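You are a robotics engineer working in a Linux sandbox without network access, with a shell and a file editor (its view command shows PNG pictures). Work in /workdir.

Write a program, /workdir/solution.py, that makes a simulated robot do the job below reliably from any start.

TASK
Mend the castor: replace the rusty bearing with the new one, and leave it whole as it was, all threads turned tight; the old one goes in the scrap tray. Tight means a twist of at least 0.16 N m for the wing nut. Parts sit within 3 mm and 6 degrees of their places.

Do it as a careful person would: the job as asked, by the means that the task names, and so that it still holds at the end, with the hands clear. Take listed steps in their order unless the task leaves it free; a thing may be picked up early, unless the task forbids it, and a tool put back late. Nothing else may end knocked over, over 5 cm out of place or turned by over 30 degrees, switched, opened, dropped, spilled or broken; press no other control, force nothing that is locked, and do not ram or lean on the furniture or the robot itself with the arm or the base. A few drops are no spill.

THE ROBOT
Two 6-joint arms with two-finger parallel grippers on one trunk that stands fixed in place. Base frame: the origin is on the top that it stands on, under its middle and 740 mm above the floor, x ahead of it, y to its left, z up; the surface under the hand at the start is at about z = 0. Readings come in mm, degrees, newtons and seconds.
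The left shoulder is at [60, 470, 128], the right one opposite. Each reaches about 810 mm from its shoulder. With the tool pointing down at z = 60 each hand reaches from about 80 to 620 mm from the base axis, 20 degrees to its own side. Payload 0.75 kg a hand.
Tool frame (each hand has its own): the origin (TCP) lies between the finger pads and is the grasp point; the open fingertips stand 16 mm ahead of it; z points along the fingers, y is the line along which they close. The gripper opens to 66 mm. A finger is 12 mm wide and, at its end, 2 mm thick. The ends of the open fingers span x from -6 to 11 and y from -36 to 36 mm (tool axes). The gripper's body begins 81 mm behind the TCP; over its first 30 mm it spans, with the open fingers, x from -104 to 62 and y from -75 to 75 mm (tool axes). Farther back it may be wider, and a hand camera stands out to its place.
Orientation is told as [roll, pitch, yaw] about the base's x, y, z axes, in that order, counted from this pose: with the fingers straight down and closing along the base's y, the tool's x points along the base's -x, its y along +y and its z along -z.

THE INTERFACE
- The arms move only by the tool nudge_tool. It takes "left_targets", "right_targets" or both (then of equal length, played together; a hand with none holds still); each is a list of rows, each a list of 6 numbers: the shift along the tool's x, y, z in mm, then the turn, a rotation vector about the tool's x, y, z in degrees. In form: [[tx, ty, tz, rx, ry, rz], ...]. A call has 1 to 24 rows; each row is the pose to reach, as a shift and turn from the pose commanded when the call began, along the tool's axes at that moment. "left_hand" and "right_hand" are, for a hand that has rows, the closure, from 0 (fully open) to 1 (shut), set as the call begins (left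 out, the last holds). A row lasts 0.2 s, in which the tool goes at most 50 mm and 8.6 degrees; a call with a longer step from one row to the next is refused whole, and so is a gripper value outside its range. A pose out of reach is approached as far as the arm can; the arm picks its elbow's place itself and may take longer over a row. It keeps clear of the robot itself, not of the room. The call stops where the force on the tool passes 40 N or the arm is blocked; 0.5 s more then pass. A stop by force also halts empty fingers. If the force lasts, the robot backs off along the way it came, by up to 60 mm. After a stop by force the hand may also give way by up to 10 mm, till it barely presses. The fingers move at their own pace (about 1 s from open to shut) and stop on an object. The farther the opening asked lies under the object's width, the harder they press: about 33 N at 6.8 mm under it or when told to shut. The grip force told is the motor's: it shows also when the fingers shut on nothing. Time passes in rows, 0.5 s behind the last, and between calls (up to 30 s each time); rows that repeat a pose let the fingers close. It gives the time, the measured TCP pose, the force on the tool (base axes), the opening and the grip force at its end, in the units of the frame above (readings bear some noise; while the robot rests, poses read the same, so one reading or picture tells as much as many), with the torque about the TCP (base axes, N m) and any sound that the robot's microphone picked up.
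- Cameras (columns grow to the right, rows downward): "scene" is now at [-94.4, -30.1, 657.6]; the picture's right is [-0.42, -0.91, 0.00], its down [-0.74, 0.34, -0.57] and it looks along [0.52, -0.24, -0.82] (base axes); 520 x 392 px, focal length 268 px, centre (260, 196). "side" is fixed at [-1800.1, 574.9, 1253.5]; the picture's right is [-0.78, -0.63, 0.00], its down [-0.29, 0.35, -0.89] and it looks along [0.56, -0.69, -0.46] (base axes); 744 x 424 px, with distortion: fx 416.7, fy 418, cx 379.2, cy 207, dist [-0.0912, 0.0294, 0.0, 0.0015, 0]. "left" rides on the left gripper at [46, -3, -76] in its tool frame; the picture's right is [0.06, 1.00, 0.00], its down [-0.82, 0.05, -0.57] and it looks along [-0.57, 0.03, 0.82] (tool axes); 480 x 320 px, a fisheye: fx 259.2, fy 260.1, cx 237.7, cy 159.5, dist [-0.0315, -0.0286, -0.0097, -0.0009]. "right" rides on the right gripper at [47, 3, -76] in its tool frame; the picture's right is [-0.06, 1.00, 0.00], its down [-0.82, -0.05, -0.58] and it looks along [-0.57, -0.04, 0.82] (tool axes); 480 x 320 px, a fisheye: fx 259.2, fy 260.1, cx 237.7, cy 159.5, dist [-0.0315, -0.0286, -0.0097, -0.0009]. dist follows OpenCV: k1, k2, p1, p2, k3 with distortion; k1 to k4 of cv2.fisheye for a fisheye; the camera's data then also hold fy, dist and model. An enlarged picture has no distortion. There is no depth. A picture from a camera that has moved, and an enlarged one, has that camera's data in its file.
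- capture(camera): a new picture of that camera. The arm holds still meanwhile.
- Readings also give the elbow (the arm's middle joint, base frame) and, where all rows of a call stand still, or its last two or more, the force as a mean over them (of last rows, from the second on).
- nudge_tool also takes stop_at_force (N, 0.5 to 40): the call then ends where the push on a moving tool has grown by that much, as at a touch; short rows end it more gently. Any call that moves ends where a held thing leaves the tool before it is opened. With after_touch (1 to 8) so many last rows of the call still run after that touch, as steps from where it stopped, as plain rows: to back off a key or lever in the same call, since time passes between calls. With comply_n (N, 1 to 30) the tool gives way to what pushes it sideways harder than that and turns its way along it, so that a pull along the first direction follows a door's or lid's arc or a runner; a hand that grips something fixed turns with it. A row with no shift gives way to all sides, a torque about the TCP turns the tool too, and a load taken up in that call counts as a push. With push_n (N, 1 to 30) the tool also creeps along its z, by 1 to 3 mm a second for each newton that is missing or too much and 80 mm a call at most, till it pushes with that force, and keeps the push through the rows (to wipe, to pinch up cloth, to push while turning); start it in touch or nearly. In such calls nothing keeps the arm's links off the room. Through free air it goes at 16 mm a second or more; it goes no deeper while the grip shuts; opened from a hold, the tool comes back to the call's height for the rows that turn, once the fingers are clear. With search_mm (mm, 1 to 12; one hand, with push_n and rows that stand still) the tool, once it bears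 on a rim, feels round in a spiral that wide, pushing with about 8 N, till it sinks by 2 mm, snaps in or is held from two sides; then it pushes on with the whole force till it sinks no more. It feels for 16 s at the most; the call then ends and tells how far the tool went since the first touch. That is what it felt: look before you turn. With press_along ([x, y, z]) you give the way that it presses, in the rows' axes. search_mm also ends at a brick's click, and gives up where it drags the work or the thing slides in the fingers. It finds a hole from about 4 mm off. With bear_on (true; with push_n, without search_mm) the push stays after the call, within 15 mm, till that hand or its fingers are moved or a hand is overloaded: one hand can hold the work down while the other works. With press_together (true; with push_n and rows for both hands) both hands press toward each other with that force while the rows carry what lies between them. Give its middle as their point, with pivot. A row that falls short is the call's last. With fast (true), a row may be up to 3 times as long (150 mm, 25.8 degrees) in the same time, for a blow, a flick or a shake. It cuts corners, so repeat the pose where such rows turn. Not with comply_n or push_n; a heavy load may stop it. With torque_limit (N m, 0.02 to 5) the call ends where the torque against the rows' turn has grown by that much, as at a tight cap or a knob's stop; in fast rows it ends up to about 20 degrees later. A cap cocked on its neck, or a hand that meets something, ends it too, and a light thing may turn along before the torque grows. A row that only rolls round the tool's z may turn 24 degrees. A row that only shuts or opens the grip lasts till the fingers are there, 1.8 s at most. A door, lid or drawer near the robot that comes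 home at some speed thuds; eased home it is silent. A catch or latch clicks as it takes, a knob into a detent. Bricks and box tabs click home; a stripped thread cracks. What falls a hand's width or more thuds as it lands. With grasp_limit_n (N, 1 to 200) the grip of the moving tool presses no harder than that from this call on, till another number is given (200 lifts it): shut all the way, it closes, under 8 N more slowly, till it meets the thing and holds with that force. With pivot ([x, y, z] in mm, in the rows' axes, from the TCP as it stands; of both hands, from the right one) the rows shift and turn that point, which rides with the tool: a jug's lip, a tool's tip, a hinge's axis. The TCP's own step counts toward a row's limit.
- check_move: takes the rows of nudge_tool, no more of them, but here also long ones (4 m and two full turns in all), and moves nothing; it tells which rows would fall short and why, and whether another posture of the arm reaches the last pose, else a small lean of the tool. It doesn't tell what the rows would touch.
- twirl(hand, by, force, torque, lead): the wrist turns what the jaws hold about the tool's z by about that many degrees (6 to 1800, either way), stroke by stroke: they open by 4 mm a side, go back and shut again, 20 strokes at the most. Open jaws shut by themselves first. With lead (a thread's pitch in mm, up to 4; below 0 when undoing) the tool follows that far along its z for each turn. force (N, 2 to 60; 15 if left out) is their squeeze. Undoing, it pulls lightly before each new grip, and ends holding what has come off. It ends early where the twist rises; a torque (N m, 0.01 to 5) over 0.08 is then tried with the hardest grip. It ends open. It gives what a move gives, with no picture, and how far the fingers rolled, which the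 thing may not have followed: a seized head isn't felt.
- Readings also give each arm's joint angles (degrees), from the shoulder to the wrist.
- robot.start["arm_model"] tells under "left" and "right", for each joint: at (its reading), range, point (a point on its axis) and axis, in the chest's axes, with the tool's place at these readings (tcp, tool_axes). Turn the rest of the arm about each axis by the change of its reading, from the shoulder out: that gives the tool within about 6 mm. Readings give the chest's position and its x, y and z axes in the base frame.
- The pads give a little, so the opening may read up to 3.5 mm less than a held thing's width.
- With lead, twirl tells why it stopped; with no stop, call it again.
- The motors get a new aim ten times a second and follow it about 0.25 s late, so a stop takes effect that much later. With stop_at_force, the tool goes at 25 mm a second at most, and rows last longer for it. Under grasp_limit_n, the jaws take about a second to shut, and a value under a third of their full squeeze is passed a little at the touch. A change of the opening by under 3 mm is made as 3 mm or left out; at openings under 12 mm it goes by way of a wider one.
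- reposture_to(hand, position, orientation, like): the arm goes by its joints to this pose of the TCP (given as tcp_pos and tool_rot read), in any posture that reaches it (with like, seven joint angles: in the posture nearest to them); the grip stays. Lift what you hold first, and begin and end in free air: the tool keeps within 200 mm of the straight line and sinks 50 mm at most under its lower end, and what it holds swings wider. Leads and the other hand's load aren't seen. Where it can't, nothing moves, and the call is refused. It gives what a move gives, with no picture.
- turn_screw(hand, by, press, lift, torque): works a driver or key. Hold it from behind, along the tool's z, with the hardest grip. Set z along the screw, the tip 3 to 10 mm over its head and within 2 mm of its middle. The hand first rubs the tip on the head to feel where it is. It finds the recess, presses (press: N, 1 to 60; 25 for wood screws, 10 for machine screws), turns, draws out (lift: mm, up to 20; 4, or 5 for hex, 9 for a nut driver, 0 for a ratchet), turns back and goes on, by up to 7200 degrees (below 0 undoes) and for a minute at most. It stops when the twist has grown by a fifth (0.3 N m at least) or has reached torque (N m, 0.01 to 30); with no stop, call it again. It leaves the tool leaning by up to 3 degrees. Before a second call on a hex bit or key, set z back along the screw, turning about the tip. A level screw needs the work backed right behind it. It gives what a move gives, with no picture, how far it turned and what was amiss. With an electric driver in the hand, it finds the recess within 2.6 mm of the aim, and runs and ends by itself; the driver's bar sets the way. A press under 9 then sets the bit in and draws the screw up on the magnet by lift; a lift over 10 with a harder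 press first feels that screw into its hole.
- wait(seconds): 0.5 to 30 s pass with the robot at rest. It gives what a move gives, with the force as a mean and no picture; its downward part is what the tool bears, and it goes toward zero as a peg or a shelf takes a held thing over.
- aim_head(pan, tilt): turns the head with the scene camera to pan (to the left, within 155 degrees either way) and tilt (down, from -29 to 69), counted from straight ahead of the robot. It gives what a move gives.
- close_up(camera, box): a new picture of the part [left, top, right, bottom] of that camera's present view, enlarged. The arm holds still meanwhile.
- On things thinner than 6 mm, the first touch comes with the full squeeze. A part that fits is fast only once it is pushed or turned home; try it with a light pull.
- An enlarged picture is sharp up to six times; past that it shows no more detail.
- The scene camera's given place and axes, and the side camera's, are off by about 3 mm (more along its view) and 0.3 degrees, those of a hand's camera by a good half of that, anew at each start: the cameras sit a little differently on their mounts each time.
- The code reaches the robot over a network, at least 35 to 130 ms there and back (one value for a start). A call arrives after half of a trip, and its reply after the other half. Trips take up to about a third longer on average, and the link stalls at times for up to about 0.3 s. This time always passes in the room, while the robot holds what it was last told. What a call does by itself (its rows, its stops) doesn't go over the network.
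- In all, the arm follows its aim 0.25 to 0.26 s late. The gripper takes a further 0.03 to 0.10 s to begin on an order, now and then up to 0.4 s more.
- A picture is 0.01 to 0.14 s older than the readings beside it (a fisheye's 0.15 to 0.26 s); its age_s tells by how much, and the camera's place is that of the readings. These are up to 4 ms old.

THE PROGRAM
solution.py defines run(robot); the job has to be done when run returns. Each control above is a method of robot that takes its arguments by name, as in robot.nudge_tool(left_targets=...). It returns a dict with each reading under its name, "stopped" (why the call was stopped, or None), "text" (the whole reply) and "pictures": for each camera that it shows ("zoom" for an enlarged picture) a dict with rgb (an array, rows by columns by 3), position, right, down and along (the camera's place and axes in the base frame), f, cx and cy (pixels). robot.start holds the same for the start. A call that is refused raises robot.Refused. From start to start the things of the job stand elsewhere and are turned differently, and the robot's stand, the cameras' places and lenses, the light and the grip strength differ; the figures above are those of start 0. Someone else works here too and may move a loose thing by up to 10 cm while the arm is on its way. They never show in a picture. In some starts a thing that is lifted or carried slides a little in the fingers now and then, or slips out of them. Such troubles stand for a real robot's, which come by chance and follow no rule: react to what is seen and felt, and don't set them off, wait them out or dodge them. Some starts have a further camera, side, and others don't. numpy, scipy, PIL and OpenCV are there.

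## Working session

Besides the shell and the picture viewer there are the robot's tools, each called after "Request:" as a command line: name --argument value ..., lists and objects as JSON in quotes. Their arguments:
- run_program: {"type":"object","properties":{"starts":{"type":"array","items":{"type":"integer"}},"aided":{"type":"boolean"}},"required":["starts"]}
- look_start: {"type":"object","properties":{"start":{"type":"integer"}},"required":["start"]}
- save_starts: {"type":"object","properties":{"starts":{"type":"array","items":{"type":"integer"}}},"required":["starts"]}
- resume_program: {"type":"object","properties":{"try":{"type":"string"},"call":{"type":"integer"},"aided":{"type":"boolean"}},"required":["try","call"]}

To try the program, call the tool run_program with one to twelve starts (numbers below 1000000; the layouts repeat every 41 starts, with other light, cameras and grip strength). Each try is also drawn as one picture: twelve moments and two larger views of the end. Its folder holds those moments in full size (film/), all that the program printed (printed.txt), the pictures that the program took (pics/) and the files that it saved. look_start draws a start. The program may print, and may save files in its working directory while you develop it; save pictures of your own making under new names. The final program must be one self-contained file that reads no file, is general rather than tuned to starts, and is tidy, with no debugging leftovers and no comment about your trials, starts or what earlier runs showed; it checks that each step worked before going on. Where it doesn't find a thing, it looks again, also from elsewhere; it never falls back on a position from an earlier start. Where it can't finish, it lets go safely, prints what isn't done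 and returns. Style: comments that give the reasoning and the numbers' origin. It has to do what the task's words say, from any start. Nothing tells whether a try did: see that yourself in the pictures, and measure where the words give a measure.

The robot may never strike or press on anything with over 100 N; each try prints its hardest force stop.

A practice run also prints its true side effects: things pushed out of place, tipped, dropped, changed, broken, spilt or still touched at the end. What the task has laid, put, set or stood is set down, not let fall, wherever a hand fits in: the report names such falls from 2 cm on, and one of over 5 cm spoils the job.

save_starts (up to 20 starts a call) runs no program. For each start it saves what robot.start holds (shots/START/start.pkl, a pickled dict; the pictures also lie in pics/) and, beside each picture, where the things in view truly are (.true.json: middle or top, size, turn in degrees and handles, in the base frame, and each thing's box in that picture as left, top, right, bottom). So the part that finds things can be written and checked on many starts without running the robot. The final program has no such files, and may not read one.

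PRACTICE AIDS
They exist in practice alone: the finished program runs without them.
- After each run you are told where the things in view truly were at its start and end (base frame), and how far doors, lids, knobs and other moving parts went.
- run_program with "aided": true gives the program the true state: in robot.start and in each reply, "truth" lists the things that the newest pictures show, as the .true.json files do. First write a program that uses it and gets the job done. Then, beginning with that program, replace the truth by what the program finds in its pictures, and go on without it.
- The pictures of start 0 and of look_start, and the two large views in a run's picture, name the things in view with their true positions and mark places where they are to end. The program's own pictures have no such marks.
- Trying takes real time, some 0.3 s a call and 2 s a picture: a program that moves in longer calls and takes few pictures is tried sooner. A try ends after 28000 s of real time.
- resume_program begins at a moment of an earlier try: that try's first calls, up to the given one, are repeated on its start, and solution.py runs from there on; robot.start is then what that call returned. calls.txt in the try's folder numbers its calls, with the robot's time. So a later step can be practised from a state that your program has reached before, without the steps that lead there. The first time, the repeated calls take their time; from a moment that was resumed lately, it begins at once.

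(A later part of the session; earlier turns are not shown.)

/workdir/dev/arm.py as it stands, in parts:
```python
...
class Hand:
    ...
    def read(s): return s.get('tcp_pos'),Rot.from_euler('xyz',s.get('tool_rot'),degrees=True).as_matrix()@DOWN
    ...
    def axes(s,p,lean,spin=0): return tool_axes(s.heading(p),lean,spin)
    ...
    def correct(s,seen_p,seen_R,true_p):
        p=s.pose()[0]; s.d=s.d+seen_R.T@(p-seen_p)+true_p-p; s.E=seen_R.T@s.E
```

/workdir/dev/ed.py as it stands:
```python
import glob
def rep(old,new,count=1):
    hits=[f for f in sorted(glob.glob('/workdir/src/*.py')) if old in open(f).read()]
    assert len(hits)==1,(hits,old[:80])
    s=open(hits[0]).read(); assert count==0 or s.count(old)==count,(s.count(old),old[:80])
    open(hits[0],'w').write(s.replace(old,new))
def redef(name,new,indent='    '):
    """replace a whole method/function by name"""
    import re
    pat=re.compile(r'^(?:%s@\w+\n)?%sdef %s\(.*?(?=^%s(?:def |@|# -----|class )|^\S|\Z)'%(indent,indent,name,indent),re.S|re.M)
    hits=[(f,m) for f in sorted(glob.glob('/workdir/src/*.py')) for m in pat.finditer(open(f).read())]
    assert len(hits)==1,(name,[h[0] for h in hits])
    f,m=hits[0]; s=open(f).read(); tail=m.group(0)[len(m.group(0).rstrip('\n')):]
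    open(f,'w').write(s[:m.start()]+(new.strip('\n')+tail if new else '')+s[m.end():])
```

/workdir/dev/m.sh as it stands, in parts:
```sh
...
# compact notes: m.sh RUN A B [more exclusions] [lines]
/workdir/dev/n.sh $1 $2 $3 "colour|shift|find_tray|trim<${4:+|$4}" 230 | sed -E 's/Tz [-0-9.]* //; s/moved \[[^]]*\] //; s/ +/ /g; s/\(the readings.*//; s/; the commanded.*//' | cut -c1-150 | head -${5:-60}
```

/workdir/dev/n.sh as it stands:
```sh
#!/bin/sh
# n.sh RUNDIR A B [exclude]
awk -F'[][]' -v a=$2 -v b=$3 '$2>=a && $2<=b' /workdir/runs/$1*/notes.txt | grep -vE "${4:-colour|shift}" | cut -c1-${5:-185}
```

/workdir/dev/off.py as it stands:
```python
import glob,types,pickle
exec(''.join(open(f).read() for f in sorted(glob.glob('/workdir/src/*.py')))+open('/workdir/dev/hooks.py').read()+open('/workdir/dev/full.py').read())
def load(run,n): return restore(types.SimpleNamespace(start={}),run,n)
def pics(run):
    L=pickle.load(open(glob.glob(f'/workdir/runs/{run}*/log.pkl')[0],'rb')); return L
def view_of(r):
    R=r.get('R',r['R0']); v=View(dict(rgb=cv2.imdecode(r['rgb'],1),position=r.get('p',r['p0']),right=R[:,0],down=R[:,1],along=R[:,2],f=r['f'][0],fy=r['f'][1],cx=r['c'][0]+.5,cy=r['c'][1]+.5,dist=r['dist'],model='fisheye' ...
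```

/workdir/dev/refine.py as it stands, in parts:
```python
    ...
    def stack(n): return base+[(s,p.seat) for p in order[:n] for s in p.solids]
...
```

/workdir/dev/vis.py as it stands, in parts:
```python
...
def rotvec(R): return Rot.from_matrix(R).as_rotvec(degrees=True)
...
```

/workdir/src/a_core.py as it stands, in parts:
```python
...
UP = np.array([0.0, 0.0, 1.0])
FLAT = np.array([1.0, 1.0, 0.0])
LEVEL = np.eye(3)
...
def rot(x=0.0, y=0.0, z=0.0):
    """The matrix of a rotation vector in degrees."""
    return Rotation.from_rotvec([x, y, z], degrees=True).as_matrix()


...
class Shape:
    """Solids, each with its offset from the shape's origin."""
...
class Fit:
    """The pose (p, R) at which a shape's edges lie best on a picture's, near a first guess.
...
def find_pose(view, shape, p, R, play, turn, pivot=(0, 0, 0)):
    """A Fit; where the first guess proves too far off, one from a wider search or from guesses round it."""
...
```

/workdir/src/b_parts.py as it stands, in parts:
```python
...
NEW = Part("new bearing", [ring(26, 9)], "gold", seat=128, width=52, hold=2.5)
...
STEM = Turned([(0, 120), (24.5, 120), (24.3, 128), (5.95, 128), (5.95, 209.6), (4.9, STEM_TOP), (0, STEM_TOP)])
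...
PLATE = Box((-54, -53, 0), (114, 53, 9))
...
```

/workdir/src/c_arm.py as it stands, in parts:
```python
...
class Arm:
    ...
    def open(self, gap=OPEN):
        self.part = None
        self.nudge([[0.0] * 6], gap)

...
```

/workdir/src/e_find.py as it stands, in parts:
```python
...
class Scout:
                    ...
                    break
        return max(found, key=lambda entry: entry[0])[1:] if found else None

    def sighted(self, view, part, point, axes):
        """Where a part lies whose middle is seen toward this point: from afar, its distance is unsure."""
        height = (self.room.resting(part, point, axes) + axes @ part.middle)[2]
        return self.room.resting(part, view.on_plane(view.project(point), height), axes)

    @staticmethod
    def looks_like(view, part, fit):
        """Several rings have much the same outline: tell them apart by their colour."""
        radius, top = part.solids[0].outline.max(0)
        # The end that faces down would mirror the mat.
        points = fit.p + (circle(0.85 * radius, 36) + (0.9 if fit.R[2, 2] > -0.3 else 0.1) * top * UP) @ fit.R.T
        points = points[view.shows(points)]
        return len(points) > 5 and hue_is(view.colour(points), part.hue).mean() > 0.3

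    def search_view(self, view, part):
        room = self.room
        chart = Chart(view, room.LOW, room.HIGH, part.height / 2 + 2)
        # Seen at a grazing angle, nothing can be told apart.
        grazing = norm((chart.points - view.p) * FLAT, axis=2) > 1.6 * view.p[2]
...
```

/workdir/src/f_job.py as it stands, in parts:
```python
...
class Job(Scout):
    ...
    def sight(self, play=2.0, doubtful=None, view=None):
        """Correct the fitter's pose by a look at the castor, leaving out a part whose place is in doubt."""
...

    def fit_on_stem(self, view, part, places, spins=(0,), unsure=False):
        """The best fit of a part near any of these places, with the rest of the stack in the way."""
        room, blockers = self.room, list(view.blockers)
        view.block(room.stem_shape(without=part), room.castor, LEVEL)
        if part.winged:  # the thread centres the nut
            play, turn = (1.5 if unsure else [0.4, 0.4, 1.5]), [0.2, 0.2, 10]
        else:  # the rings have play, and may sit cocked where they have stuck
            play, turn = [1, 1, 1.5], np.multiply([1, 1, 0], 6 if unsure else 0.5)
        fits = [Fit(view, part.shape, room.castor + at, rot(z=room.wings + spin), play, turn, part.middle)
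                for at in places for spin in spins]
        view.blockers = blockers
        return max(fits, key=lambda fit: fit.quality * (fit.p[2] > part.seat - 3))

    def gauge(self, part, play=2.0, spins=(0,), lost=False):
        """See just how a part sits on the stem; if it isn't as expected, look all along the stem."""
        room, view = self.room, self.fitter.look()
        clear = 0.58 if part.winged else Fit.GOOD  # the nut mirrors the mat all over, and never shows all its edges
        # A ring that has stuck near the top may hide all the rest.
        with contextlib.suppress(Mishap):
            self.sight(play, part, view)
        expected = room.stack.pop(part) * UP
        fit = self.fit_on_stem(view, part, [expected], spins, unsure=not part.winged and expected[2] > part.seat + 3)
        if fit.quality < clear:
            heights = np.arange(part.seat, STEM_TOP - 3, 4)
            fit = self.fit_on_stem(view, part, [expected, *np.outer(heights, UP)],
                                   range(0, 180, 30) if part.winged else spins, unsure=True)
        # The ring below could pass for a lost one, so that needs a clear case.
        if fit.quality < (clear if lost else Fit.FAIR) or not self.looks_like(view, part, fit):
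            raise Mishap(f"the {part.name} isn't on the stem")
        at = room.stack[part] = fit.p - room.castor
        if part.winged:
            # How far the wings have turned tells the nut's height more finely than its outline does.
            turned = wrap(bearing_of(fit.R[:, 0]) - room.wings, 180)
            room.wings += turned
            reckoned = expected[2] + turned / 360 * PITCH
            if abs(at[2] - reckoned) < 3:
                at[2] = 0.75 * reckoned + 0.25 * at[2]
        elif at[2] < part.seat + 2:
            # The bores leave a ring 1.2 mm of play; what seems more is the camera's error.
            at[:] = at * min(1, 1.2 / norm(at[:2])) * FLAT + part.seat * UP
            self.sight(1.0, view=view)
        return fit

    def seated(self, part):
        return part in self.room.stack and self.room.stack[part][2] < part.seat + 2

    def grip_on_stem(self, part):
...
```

View /tmp/a.png

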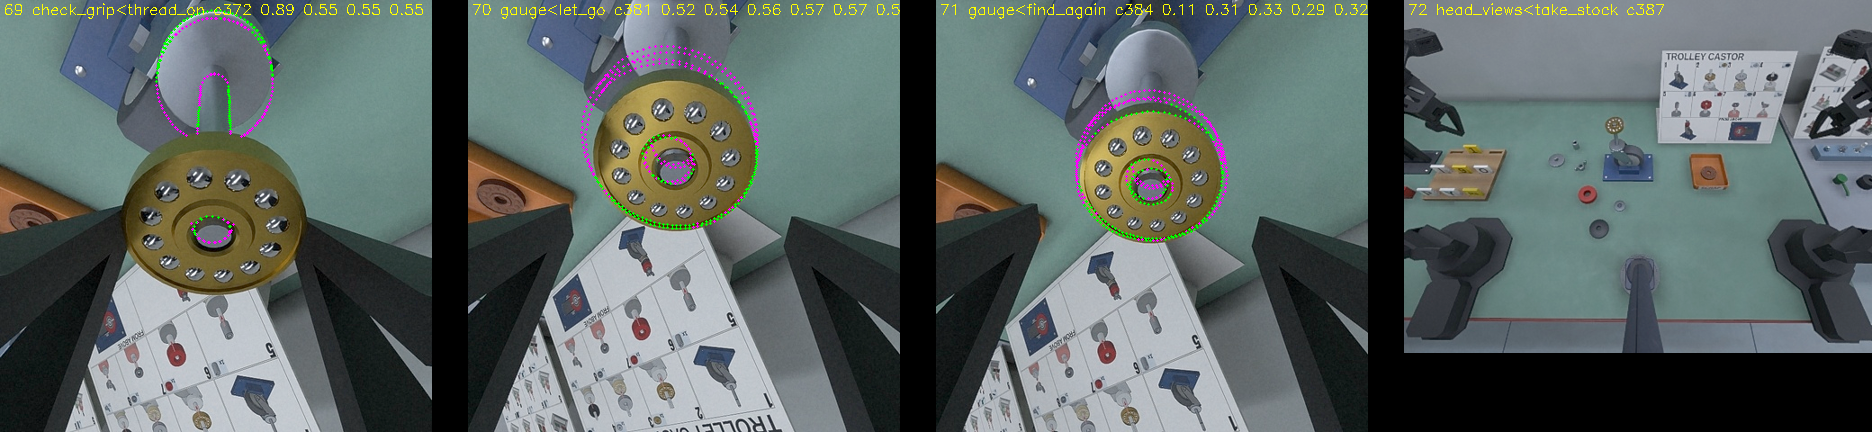

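```bash
cd /workdir; grep -E "^\[(357|358|363|368|372|381|384)\]" runs/073_start227/notes.txt | grep -E "shift|sight" | cut -c1-150 | awk '/shift/{print prev; print} {prev=$0}'; grep -E "^\[381\].*sight" runs/073_start227/notes.txt | cut -c1-150 | head -8;  cd dev; cat > /tmp/t.py <<'E'
exec(open('/workdir/dev/off.py').read())
L=pics('073_start227'); J=load('073_start227',383); room=J.room; print(room.castor)
for i in (67,68,69,70,71):
    r=L[i]; v=view_of(r); f0=r['fits'][0]; v.p,v.R=f0['vp'],f0['vR']
    for h in (190,200):
        f=find_pose(v,NEW.shape,room.castor+h*UP,LEVEL,3,[4,4,0],NEW.middle); print(i,h,round(f.quality,2),f.p,rotvec(f.R))
    if i>=70:
        sh=Shape([STEM,PLATE],[(NEW.solids[0],202.5*UP)]); g=find_pose(v,sh,room.castor,room.axes,3,[1.5,1.5,1],200*UP); print('  joint',round(g.quality,2),g.p+g.R@(202.5*UP),rotvec(g.R@room.axes.T))
E
python /tmp/t.py
```

```text
[358]   fit 66 sight<put_on Turned q 0.71 moved [-0.1  0.2 -0.  -0.3 -0.1 -0. ] p [355.6  55.4   0.2] tilt 2.9
[358]   shift l [  3.4 -21.   -0.8] [ 3.5 -3.8 -0.2]
[363]   fit 67 sight<poise Turned q 0.70 moved [-0.1  0.1  0.  -0.1 -0.2 -0. ] p [356.4  61.8   0. ] tilt 1.3
[363]   shift l [  3.8 -20.7  -0.8] [ 3.9 -2.6 -0.2]
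[368]   fit 68 sight<poise Turned q 0.67 moved [ 0.2  0.1 -0.  -0.2 -0.3  0. ] p [352.9  63.1   0. ] tilt 0.3
[368]   shift l [  3.9 -21.1  -0.8] [ 4.1 -2.3 -0.2]
[372]   fit 69 sight<thread_on Turned q 0.54 moved [-0.  -0.   0.   0.1 -0.1  0. ] p [355.4  62.6  -0.2] tilt 0.9
[372]   shift l [  1.6 -20.1  -0.8] [ 3.6 -2.7 -0.2]
[381]   fit 70 sight<gauge Turned q 0.63 moved [ 0.2 -0.1 -0.3 -0.2 -0.  -0. ] p [350.8  66.1  -4.6] tilt 1.4
[381]   shift l [  7.7 -25.5   3.6] [ 4.3 -1.6 -0.3]
[381]   fit 70 sight<gauge Turned q 0.52 moved [-1.3  1.2 -0.1  0.4  0.3 -0. ] p [349.8  66.1  -0.1] tilt 0.5
[381]   fit 70 sight<gauge Turned q 0.54 moved [-1.3  1.2 -0.5  0.7  0.5 -0. ] p [349.2  66.9  -0.5] tilt 0.9
[381]   fit 70 sight<gauge Turned q 0.56 moved [ 0.  -0.  -0.2  0.1  0.1 -0. ] p [349.   67.3  -0.7] tilt 1.0
[381]   fit 70 sight<gauge Turned q 0.57 moved [-0.8  0.6 -2.3  1.5  1.1 -0. ] p [348.1  68.3  -2.2] tilt 1.8
[381]   fit 70 sight<gauge Turned q 0.57 moved [ 0.  -0.  -0.2  0.1  0.1  0. ] p [347.9  68.6  -2.4] tilt 1.9
[381]   fit 70 sight<gauge Turned q 0.52 moved [-6.  -2.5 -0.2  0.6  0.4 -0. ] p [349.4  66.7  -0.2] tilt 0.7
[381]   fit 70 sight<gauge Turned q 0.53 moved [ 0.  -0.  -0.2  0.1  0.1 -0. ] p [349.2  67.   -0.4] tilt 0.9
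[381]   fit 70 sight<gauge Turned q 0.51 moved [-5.6  1.9 -0.3  0.2  0.4 -0. ] p [349.3  65.8   1.4] tilt 0.5
[351.9  63.7   0. ]
67 190 0.9 [352.8  64.1 218.5] [-1.1 -1.3 -0.2]
67 200 0.89 [352.7  64.2 218.6] [-0.9 -1.2  0. ]
68 190 0.88 [352.3  64.2 217.8] [-0.6 -0.1  0. ]
68 200 0.88 [352.3  64.2 217.8] [-0.6 -0.   0. ]
69 190 0.75 [356.1  60.1 200.8] [-2.4 -2.3  0. ]
69 200 0.83 [356.   60.3 201.7] [-3.3 -3.4  0. ]
70 190 0.91 [352.2  62.4 199.9] [-4.3 -4.1 -0.1]
70 200 0.9 [352.2  62.5 200. ] [-4.3 -4.1  0. ]
  joint 0.54 [351.5  63.4 200.8] [ 0.2 -0.1 -0.1]
71 190 0.88 [355.4  57.8 204.8] [-3.7 -2.5 -0.1]
71 200 0.88 [355.4  57.8 204.8] [-3.6 -2.5 -0. ]
  joint 0.66 [354.6  58.8 205.2] [ 3.   3.4 -1.3]
```

```bash
cd /workdir; cat > /tmp/e.py <<'E'
from ed import *
rep('''        fits = [Fit(view, part.shape, room.castor + at, rot(z=room.wings + spin), play, turn, part.middle)
                for at in places for spin in spins]
''','''        fits = [Fit(view, part.shape, room.castor + at, rot(z=room.wings + spin), 3 if self.hides_castor(part, at) else play,
                    turn, part.middle) for at in places for spin in spins]
''')
rep('''    def fit_on_stem(''','''    @staticmethod
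    def hides_castor(part, at):
        """Whether a ring at this place leaves too little of the castor in sight to correct the arm by."""
        return at[2] > max(part.seat + 25, 175) and part.radius > 20

    def fit_on_stem(''')
rep('''        # A ring that has stuck near the top may hide all the rest.
        with contextlib.suppress(Mishap):
            self.sight(play, part, view)
''','''        if not self.hides_castor(part, room.stack[part]):
            with contextlib.suppress(Mishap):
                self.sight(play, part, view)
''')
rep('''            self.sight(1.0, view=view)
        return fit
''','''            self.sight(1.0, view=view)
        elif self.hides_castor(part, at):
            at -= (at + fit.R @ part.middle) * FLAT
            self.fitter.correct(view, fit, room.castor + at, fit.R[2])
        return fit
''')
E
cd dev; PYTHONPATH=$PYTHONPATH:. python /tmp/e.py; cd ..;  grep -E "STEP|MISHAP" runs/073_start225/notes.txt | cut -c1-120 | awk -F'[][]' '($2>=560)' | head -50
```

```text
[569] == STEP wing nut held -> on the castor t 890 cpu 32
[579] !! MISHAP the wing nut has left the fingers trim<reach<poise<thread_on
[582] == STEP wing nut lost -> on the castor t 909 cpu 32
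[583] !! MISHAP the wing nut isn't on the stem gauge<find_again<advance<persist
[584] == STEP wing nut lost -> on the castor t 916 cpu 35
[588] == STEP wing nut lying -> on the castor t 916 cpu 38
[597] !! MISHAP the fingers are 25 mm apart on the wing nut take<lift<pick_up<advance
[599] == STEP wing nut lying -> on the castor t 940 cpu 38
[610] !! MISHAP the fingers are 25 mm apart on the wing nut take<lift<pick_up<advance
[612] == STEP wing nut lying -> on the castor t 960 cpu 38
[630] !! MISHAP the wing nut has moved spot_lying<leave_lying<drag<pick_up
[630] == STEP wing nut lying -> on the castor t 988 cpu 44
[646] !! MISHAP the wing nut isn't where it lay spot_lying<leave_lying<tip_up_nut<pick_up
[646] == STEP wing nut lost -> on the castor t 1018 cpu 48
[652] == STEP wing nut lying -> on the castor t 1029 cpu 51
[671] !! MISHAP the wing nut has moved spot_lying<leave_lying<tip_up_nut<pick_up
[671] == STEP wing nut lying -> on the castor t 1063 cpu 56
[678] !! MISHAP the wing nut isn't under the hand pick_up<advance<persist<work
[679] == STEP wing nut lost -> on the castor t 1086 cpu 57
[684] == STEP wing nut lying -> on the castor t 1092 cpu 60
[703] !! MISHAP the wing nut has moved spot_lying<leave_lying<tip_up_nut<pick_up
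[703] == STEP wing nut lying -> on the castor t 1124 cpu 65
[721] !! MISHAP the wing nut has moved spot_lying<leave_lying<tip_up_nut<pick_up
[721] == STEP wing nut lying -> on the castor t 1155 cpu 71
[722] !! MISHAP a pose is out of reach travel<pick_up<advance<persist
[722] == STEP wing nut lying -> on the castor t 1164 cpu 71
[740] !! MISHAP the wing nut has moved spot_lying<leave_lying<tip_up_nut<pick_up
[740] == STEP wing nut lying -> on the castor t 1190 cpu 76
[757] !! MISHAP the wing nut has moved spot_lying<leave_lying<tip_up_nut<pick_up
[757] == STEP wing nut lying -> on the castor t 1219 cpu 81
[769] !! MISHAP stopped in row 3 (right hand): the force on the tool passed its limit at 40 N (the readings are from aft
```

```bash
cd /workdir; grep -h "left the fingers" -H runs/073*/notes.txt runs/06[0128]*/notes.txt | sed -E 's/runs.//; s/.notes.txt//' | cut -c1-130; for r in 225 226 228 229; do n=$(grep "wing nut has left" runs/073_start$r/notes.txt | head -1 | sed -E 's/^\[([0-9]+)\].*/\1/'); echo "-- $r"; dev/n.sh 073_start$r $((n-5)) $((n+1)) "colour|shift|fit .* sight" 200 | sed -E 's/Tz [-0-9.]* //; s/moved \[[^]]*\] //; s/ +/ /g' | cut -c1-170 | tail -11; done
```

```text
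073_start219:[537] !! MISHAP the thick washer has left the fingers swing<travel<go_over_stem<put_on
073_start225:[184] !! MISHAP the steel sleeve has left the fingers line<reach<draw_off<advance
073_start225:[518] !! MISHAP the thick washer has left the fingers line<lift<pick_up<advance
073_start225:[579] !! MISHAP the wing nut has left the fingers trim<reach<poise<thread_on
073_start226:[667] !! MISHAP the wing nut has left the fingers roll<turn_nut<stroke<tighten
073_start228:[187] !! MISHAP the red bumper has left the fingers line<reach<draw_off<advance
073_start228:[645] !! MISHAP the wing nut has left the fingers swing<travel<go_over_stem<put_on
073_start229:[625] !! MISHAP the wing nut has left the fingers roll<turn_nut<stroke<tighten
062_start119:[295] !! MISHAP the rusty bearing has left the fingers press<force_along<draw_off<advance
062_start119:[359] !! MISHAP the rusty bearing has left the fingers press<force_along<draw_off<advance
062_start87:[545] !! MISHAP the wing nut has left the fingers swing<travel<go_over_stem<put_on
068_start123:[137] !! MISHAP the wing nut has left the fingers press<pull_nut<unscrew<advance
068_start126:[482] !! MISHAP the new bearing has left the fingers press<force_along<put_on<advance
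-- 225
[574] l trim<reach 4 tip [391.6 79.1 221.9] F [-5. 7. -3.] gap 19.70 j7 0 
[575] l trim<reach 4 tip [390.3 79.5 221.2] F [-6. 9. -5.] gap 19.70 j7 0 
[576] l trim<reach 4 tip [392.8 75.5 219.8] F [ 11. -12. 8.] gap 19.70 j7 0 
[577] fit 110 check_load<check_grip wing nut q 0.70 p [399.1 68.6 216.4] tilt 0.9 yaw 128
[578] l trim<reach 4 tip [389.9 79. 223.8] F [-4. 6. -5.] gap 19.70 j7 0 
[579] STOP stopped in row 4 (left hand): the held thing left the tool; the commanded pose is now the measured one
[579] SOUND heard: thud
[579] !! MISHAP the wing nut has left the fingers trim<reach<poise<thread_on
[579] l trim<reach 4 tip [391.5 80.1 222. ] F [-2. 3. -1.] gap 0.00 j7 0 
[580] l open<withdraw 1 tip [391.4 79.9 222. ] F [-5. 6. -4.] gap 66.00 j7 0 
-- 226
[662] l roll<leave_nut 8 tip [300. 16.3 213.8] F [ 6. -10. 6.] gap 65.70 j7 87 
[663] fit 118 gauge<leave_nut wing nut q 0.74 p [302.3 19. 201.2] tilt 0.0 yaw -148
[663] fit 118 gauge<leave_nut wing nut q 0.75 p [302.3 19. 201.2] tilt 0.0 yaw -148
[664] l roll<grip_nut 1 tip [300.2 16.7 211.5] F [ 7. -12. 6.] gap 65.70 j7 94 
[665] l trim<reach 4 tip [298.6 16.9 209.2] F [ 3. -4. 2.] gap 65.70 j7 94 
[666] l take<grip_nut 1 tip [291.6 13.2 208.8] F [ 2. -5. 2.] gap 16.40 j7 94 
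[667] !! MISHAP the wing nut has left the fingers roll<turn_nut<stroke<tighten
[667] l roll<turn_nut 9 tip [317.6 28.5 208. ] F [4. 2. 1.] gap 11.20 j7 -87 
[668] l open<withdraw 1 tip [302.5 21.4 209.2] F [-8. 15. -7.] gap 66.00 j7 -88 
-- 228
[640] l line<reach 4 tip [171.5 63.9 4.3] F [ 0. -3. 4.] gap 66.00 j7 -15 
[641] l trim<reach 3 tip [170.4 67.2 3.8] F [-3. 8. 0.] gap 66.00 j7 -16 
[642] l trim<reach 3 tip [169.3 65.9 5.3] F [-3. 7. -0.] gap 66.00 j7 -16 
[643] l take<lift 1 tip [169.5 65.6 5.5] F [-1. 4. 0.] gap 22.10 j7 -16 
[644] l line<lift 6 tip [170. 68.3 60.5] F [-0. -0. -8.] gap 22.10 j7 -15 
[644] == STEP wing nut held -> on the castor t 1066 cpu 48
[645] STOP stopped in row 7 (left hand): the held thing left the tool; the commanded pose is now the measured one
[645] !! MISHAP the wing nut has left the fingers swing<travel<go_over_stem<put_on
[645] l swing<travel 7 tip [171.1 69.5 126.3] F [-1. 4. -1.] gap 0.00 j7 -15 
[646] l open<withdraw 1 tip [170.8 69.3 126.4] F [-2. 4. -1.] gap 66.00 j7 -15 
[646] == STEP wing nut lost -> on the castor t 1070 cpu 48
-- 229
[620] l roll<leave_nut 8 tip [350.5 65.2 210.6] F [ 0. 2. -0.] gap 66.10 j7 88 
[621] fit 121 gauge<leave_nut wing nut q 0.59 p [351.5 67.1 204.2] tilt 0.0 yaw -139
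[621] fit 121 gauge<leave_nut wing nut q 0.61 p [351.9 67.4 203.4] tilt 0.0 yaw -139
[621] fit 121 gauge<leave_nut wing nut q 0.59 p [351.8 67.5 203.5] tilt 0.0 yaw -139
[621] fit 121 gauge<leave_nut wing nut q 0.62 p [350.9 66.7 205.4] tilt 0.0 yaw -139
[622] l roll<grip_nut 1 tip [350.4 65.1 210.3] F [-5. 8. -3.] gap 66.10 j7 96 
[623] l trim<reach 4 tip [349.4 63.4 210.3] F [ 0. -0. 1.] gap 66.10 j7 97 
[624] l take<grip_nut 1 tip [342.7 58.8 210.2] F [ 0. -4. 4.] gap 16.40 j7 97 
[625] !! MISHAP the wing nut has left the fingers roll<turn_nut<stroke<tighten
[625] l roll<turn_nut 9 tip [365.4 79.2 209.4] F [-2. 12. -0.] gap 12.20 j7 -86 
[626] l open<withdraw 1 tip [352.4 68. 209.3] F [-5. 6. -2.] gap 65.90 j7 -86 
```

```bash
cd /workdir; ls; wc -l src/*.py; cat dev/mk.sh; ls runs | tail -20
```

```text
dev
mont.py
pics
runs
shots
solution.py
src
start0
t1.py
   384 src/a_core.py
   110 src/b_parts.py
   322 src/c_arm.py
   163 src/d_room.py
   276 src/e_find.py
   806 src/f_job.py
  2061 total
#!/bin/sh
# mk.sh [RUN CALL] [extra.py]
cd /workdir; cat src/*.py dev/hooks.py dev/full.py > solution.py
if [ -n "$2" ]; then echo "RESUME=('$1',$2)" >> solution.py; [ -n "$3" ] && cat dev/$3 >> solution.py; else echo "RESUME=None" >> solution.py; [ -n "$1" ] && cat dev/$1 >> solution.py; fi
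python -c "import runpy; runpy.run_path('solution.py')['run']" && python -m pyflakes solution.py 2>/dev/null | head -5
068_start125
068_start126
068_start129
069_start129
070_start129
071_start123
072_start126
073_start212
073_start217
073_start219
073_start220
073_start221
073_start223
073_start224
073_start225
073_start226
073_start227
073_start228
073_start229
074_start212
```

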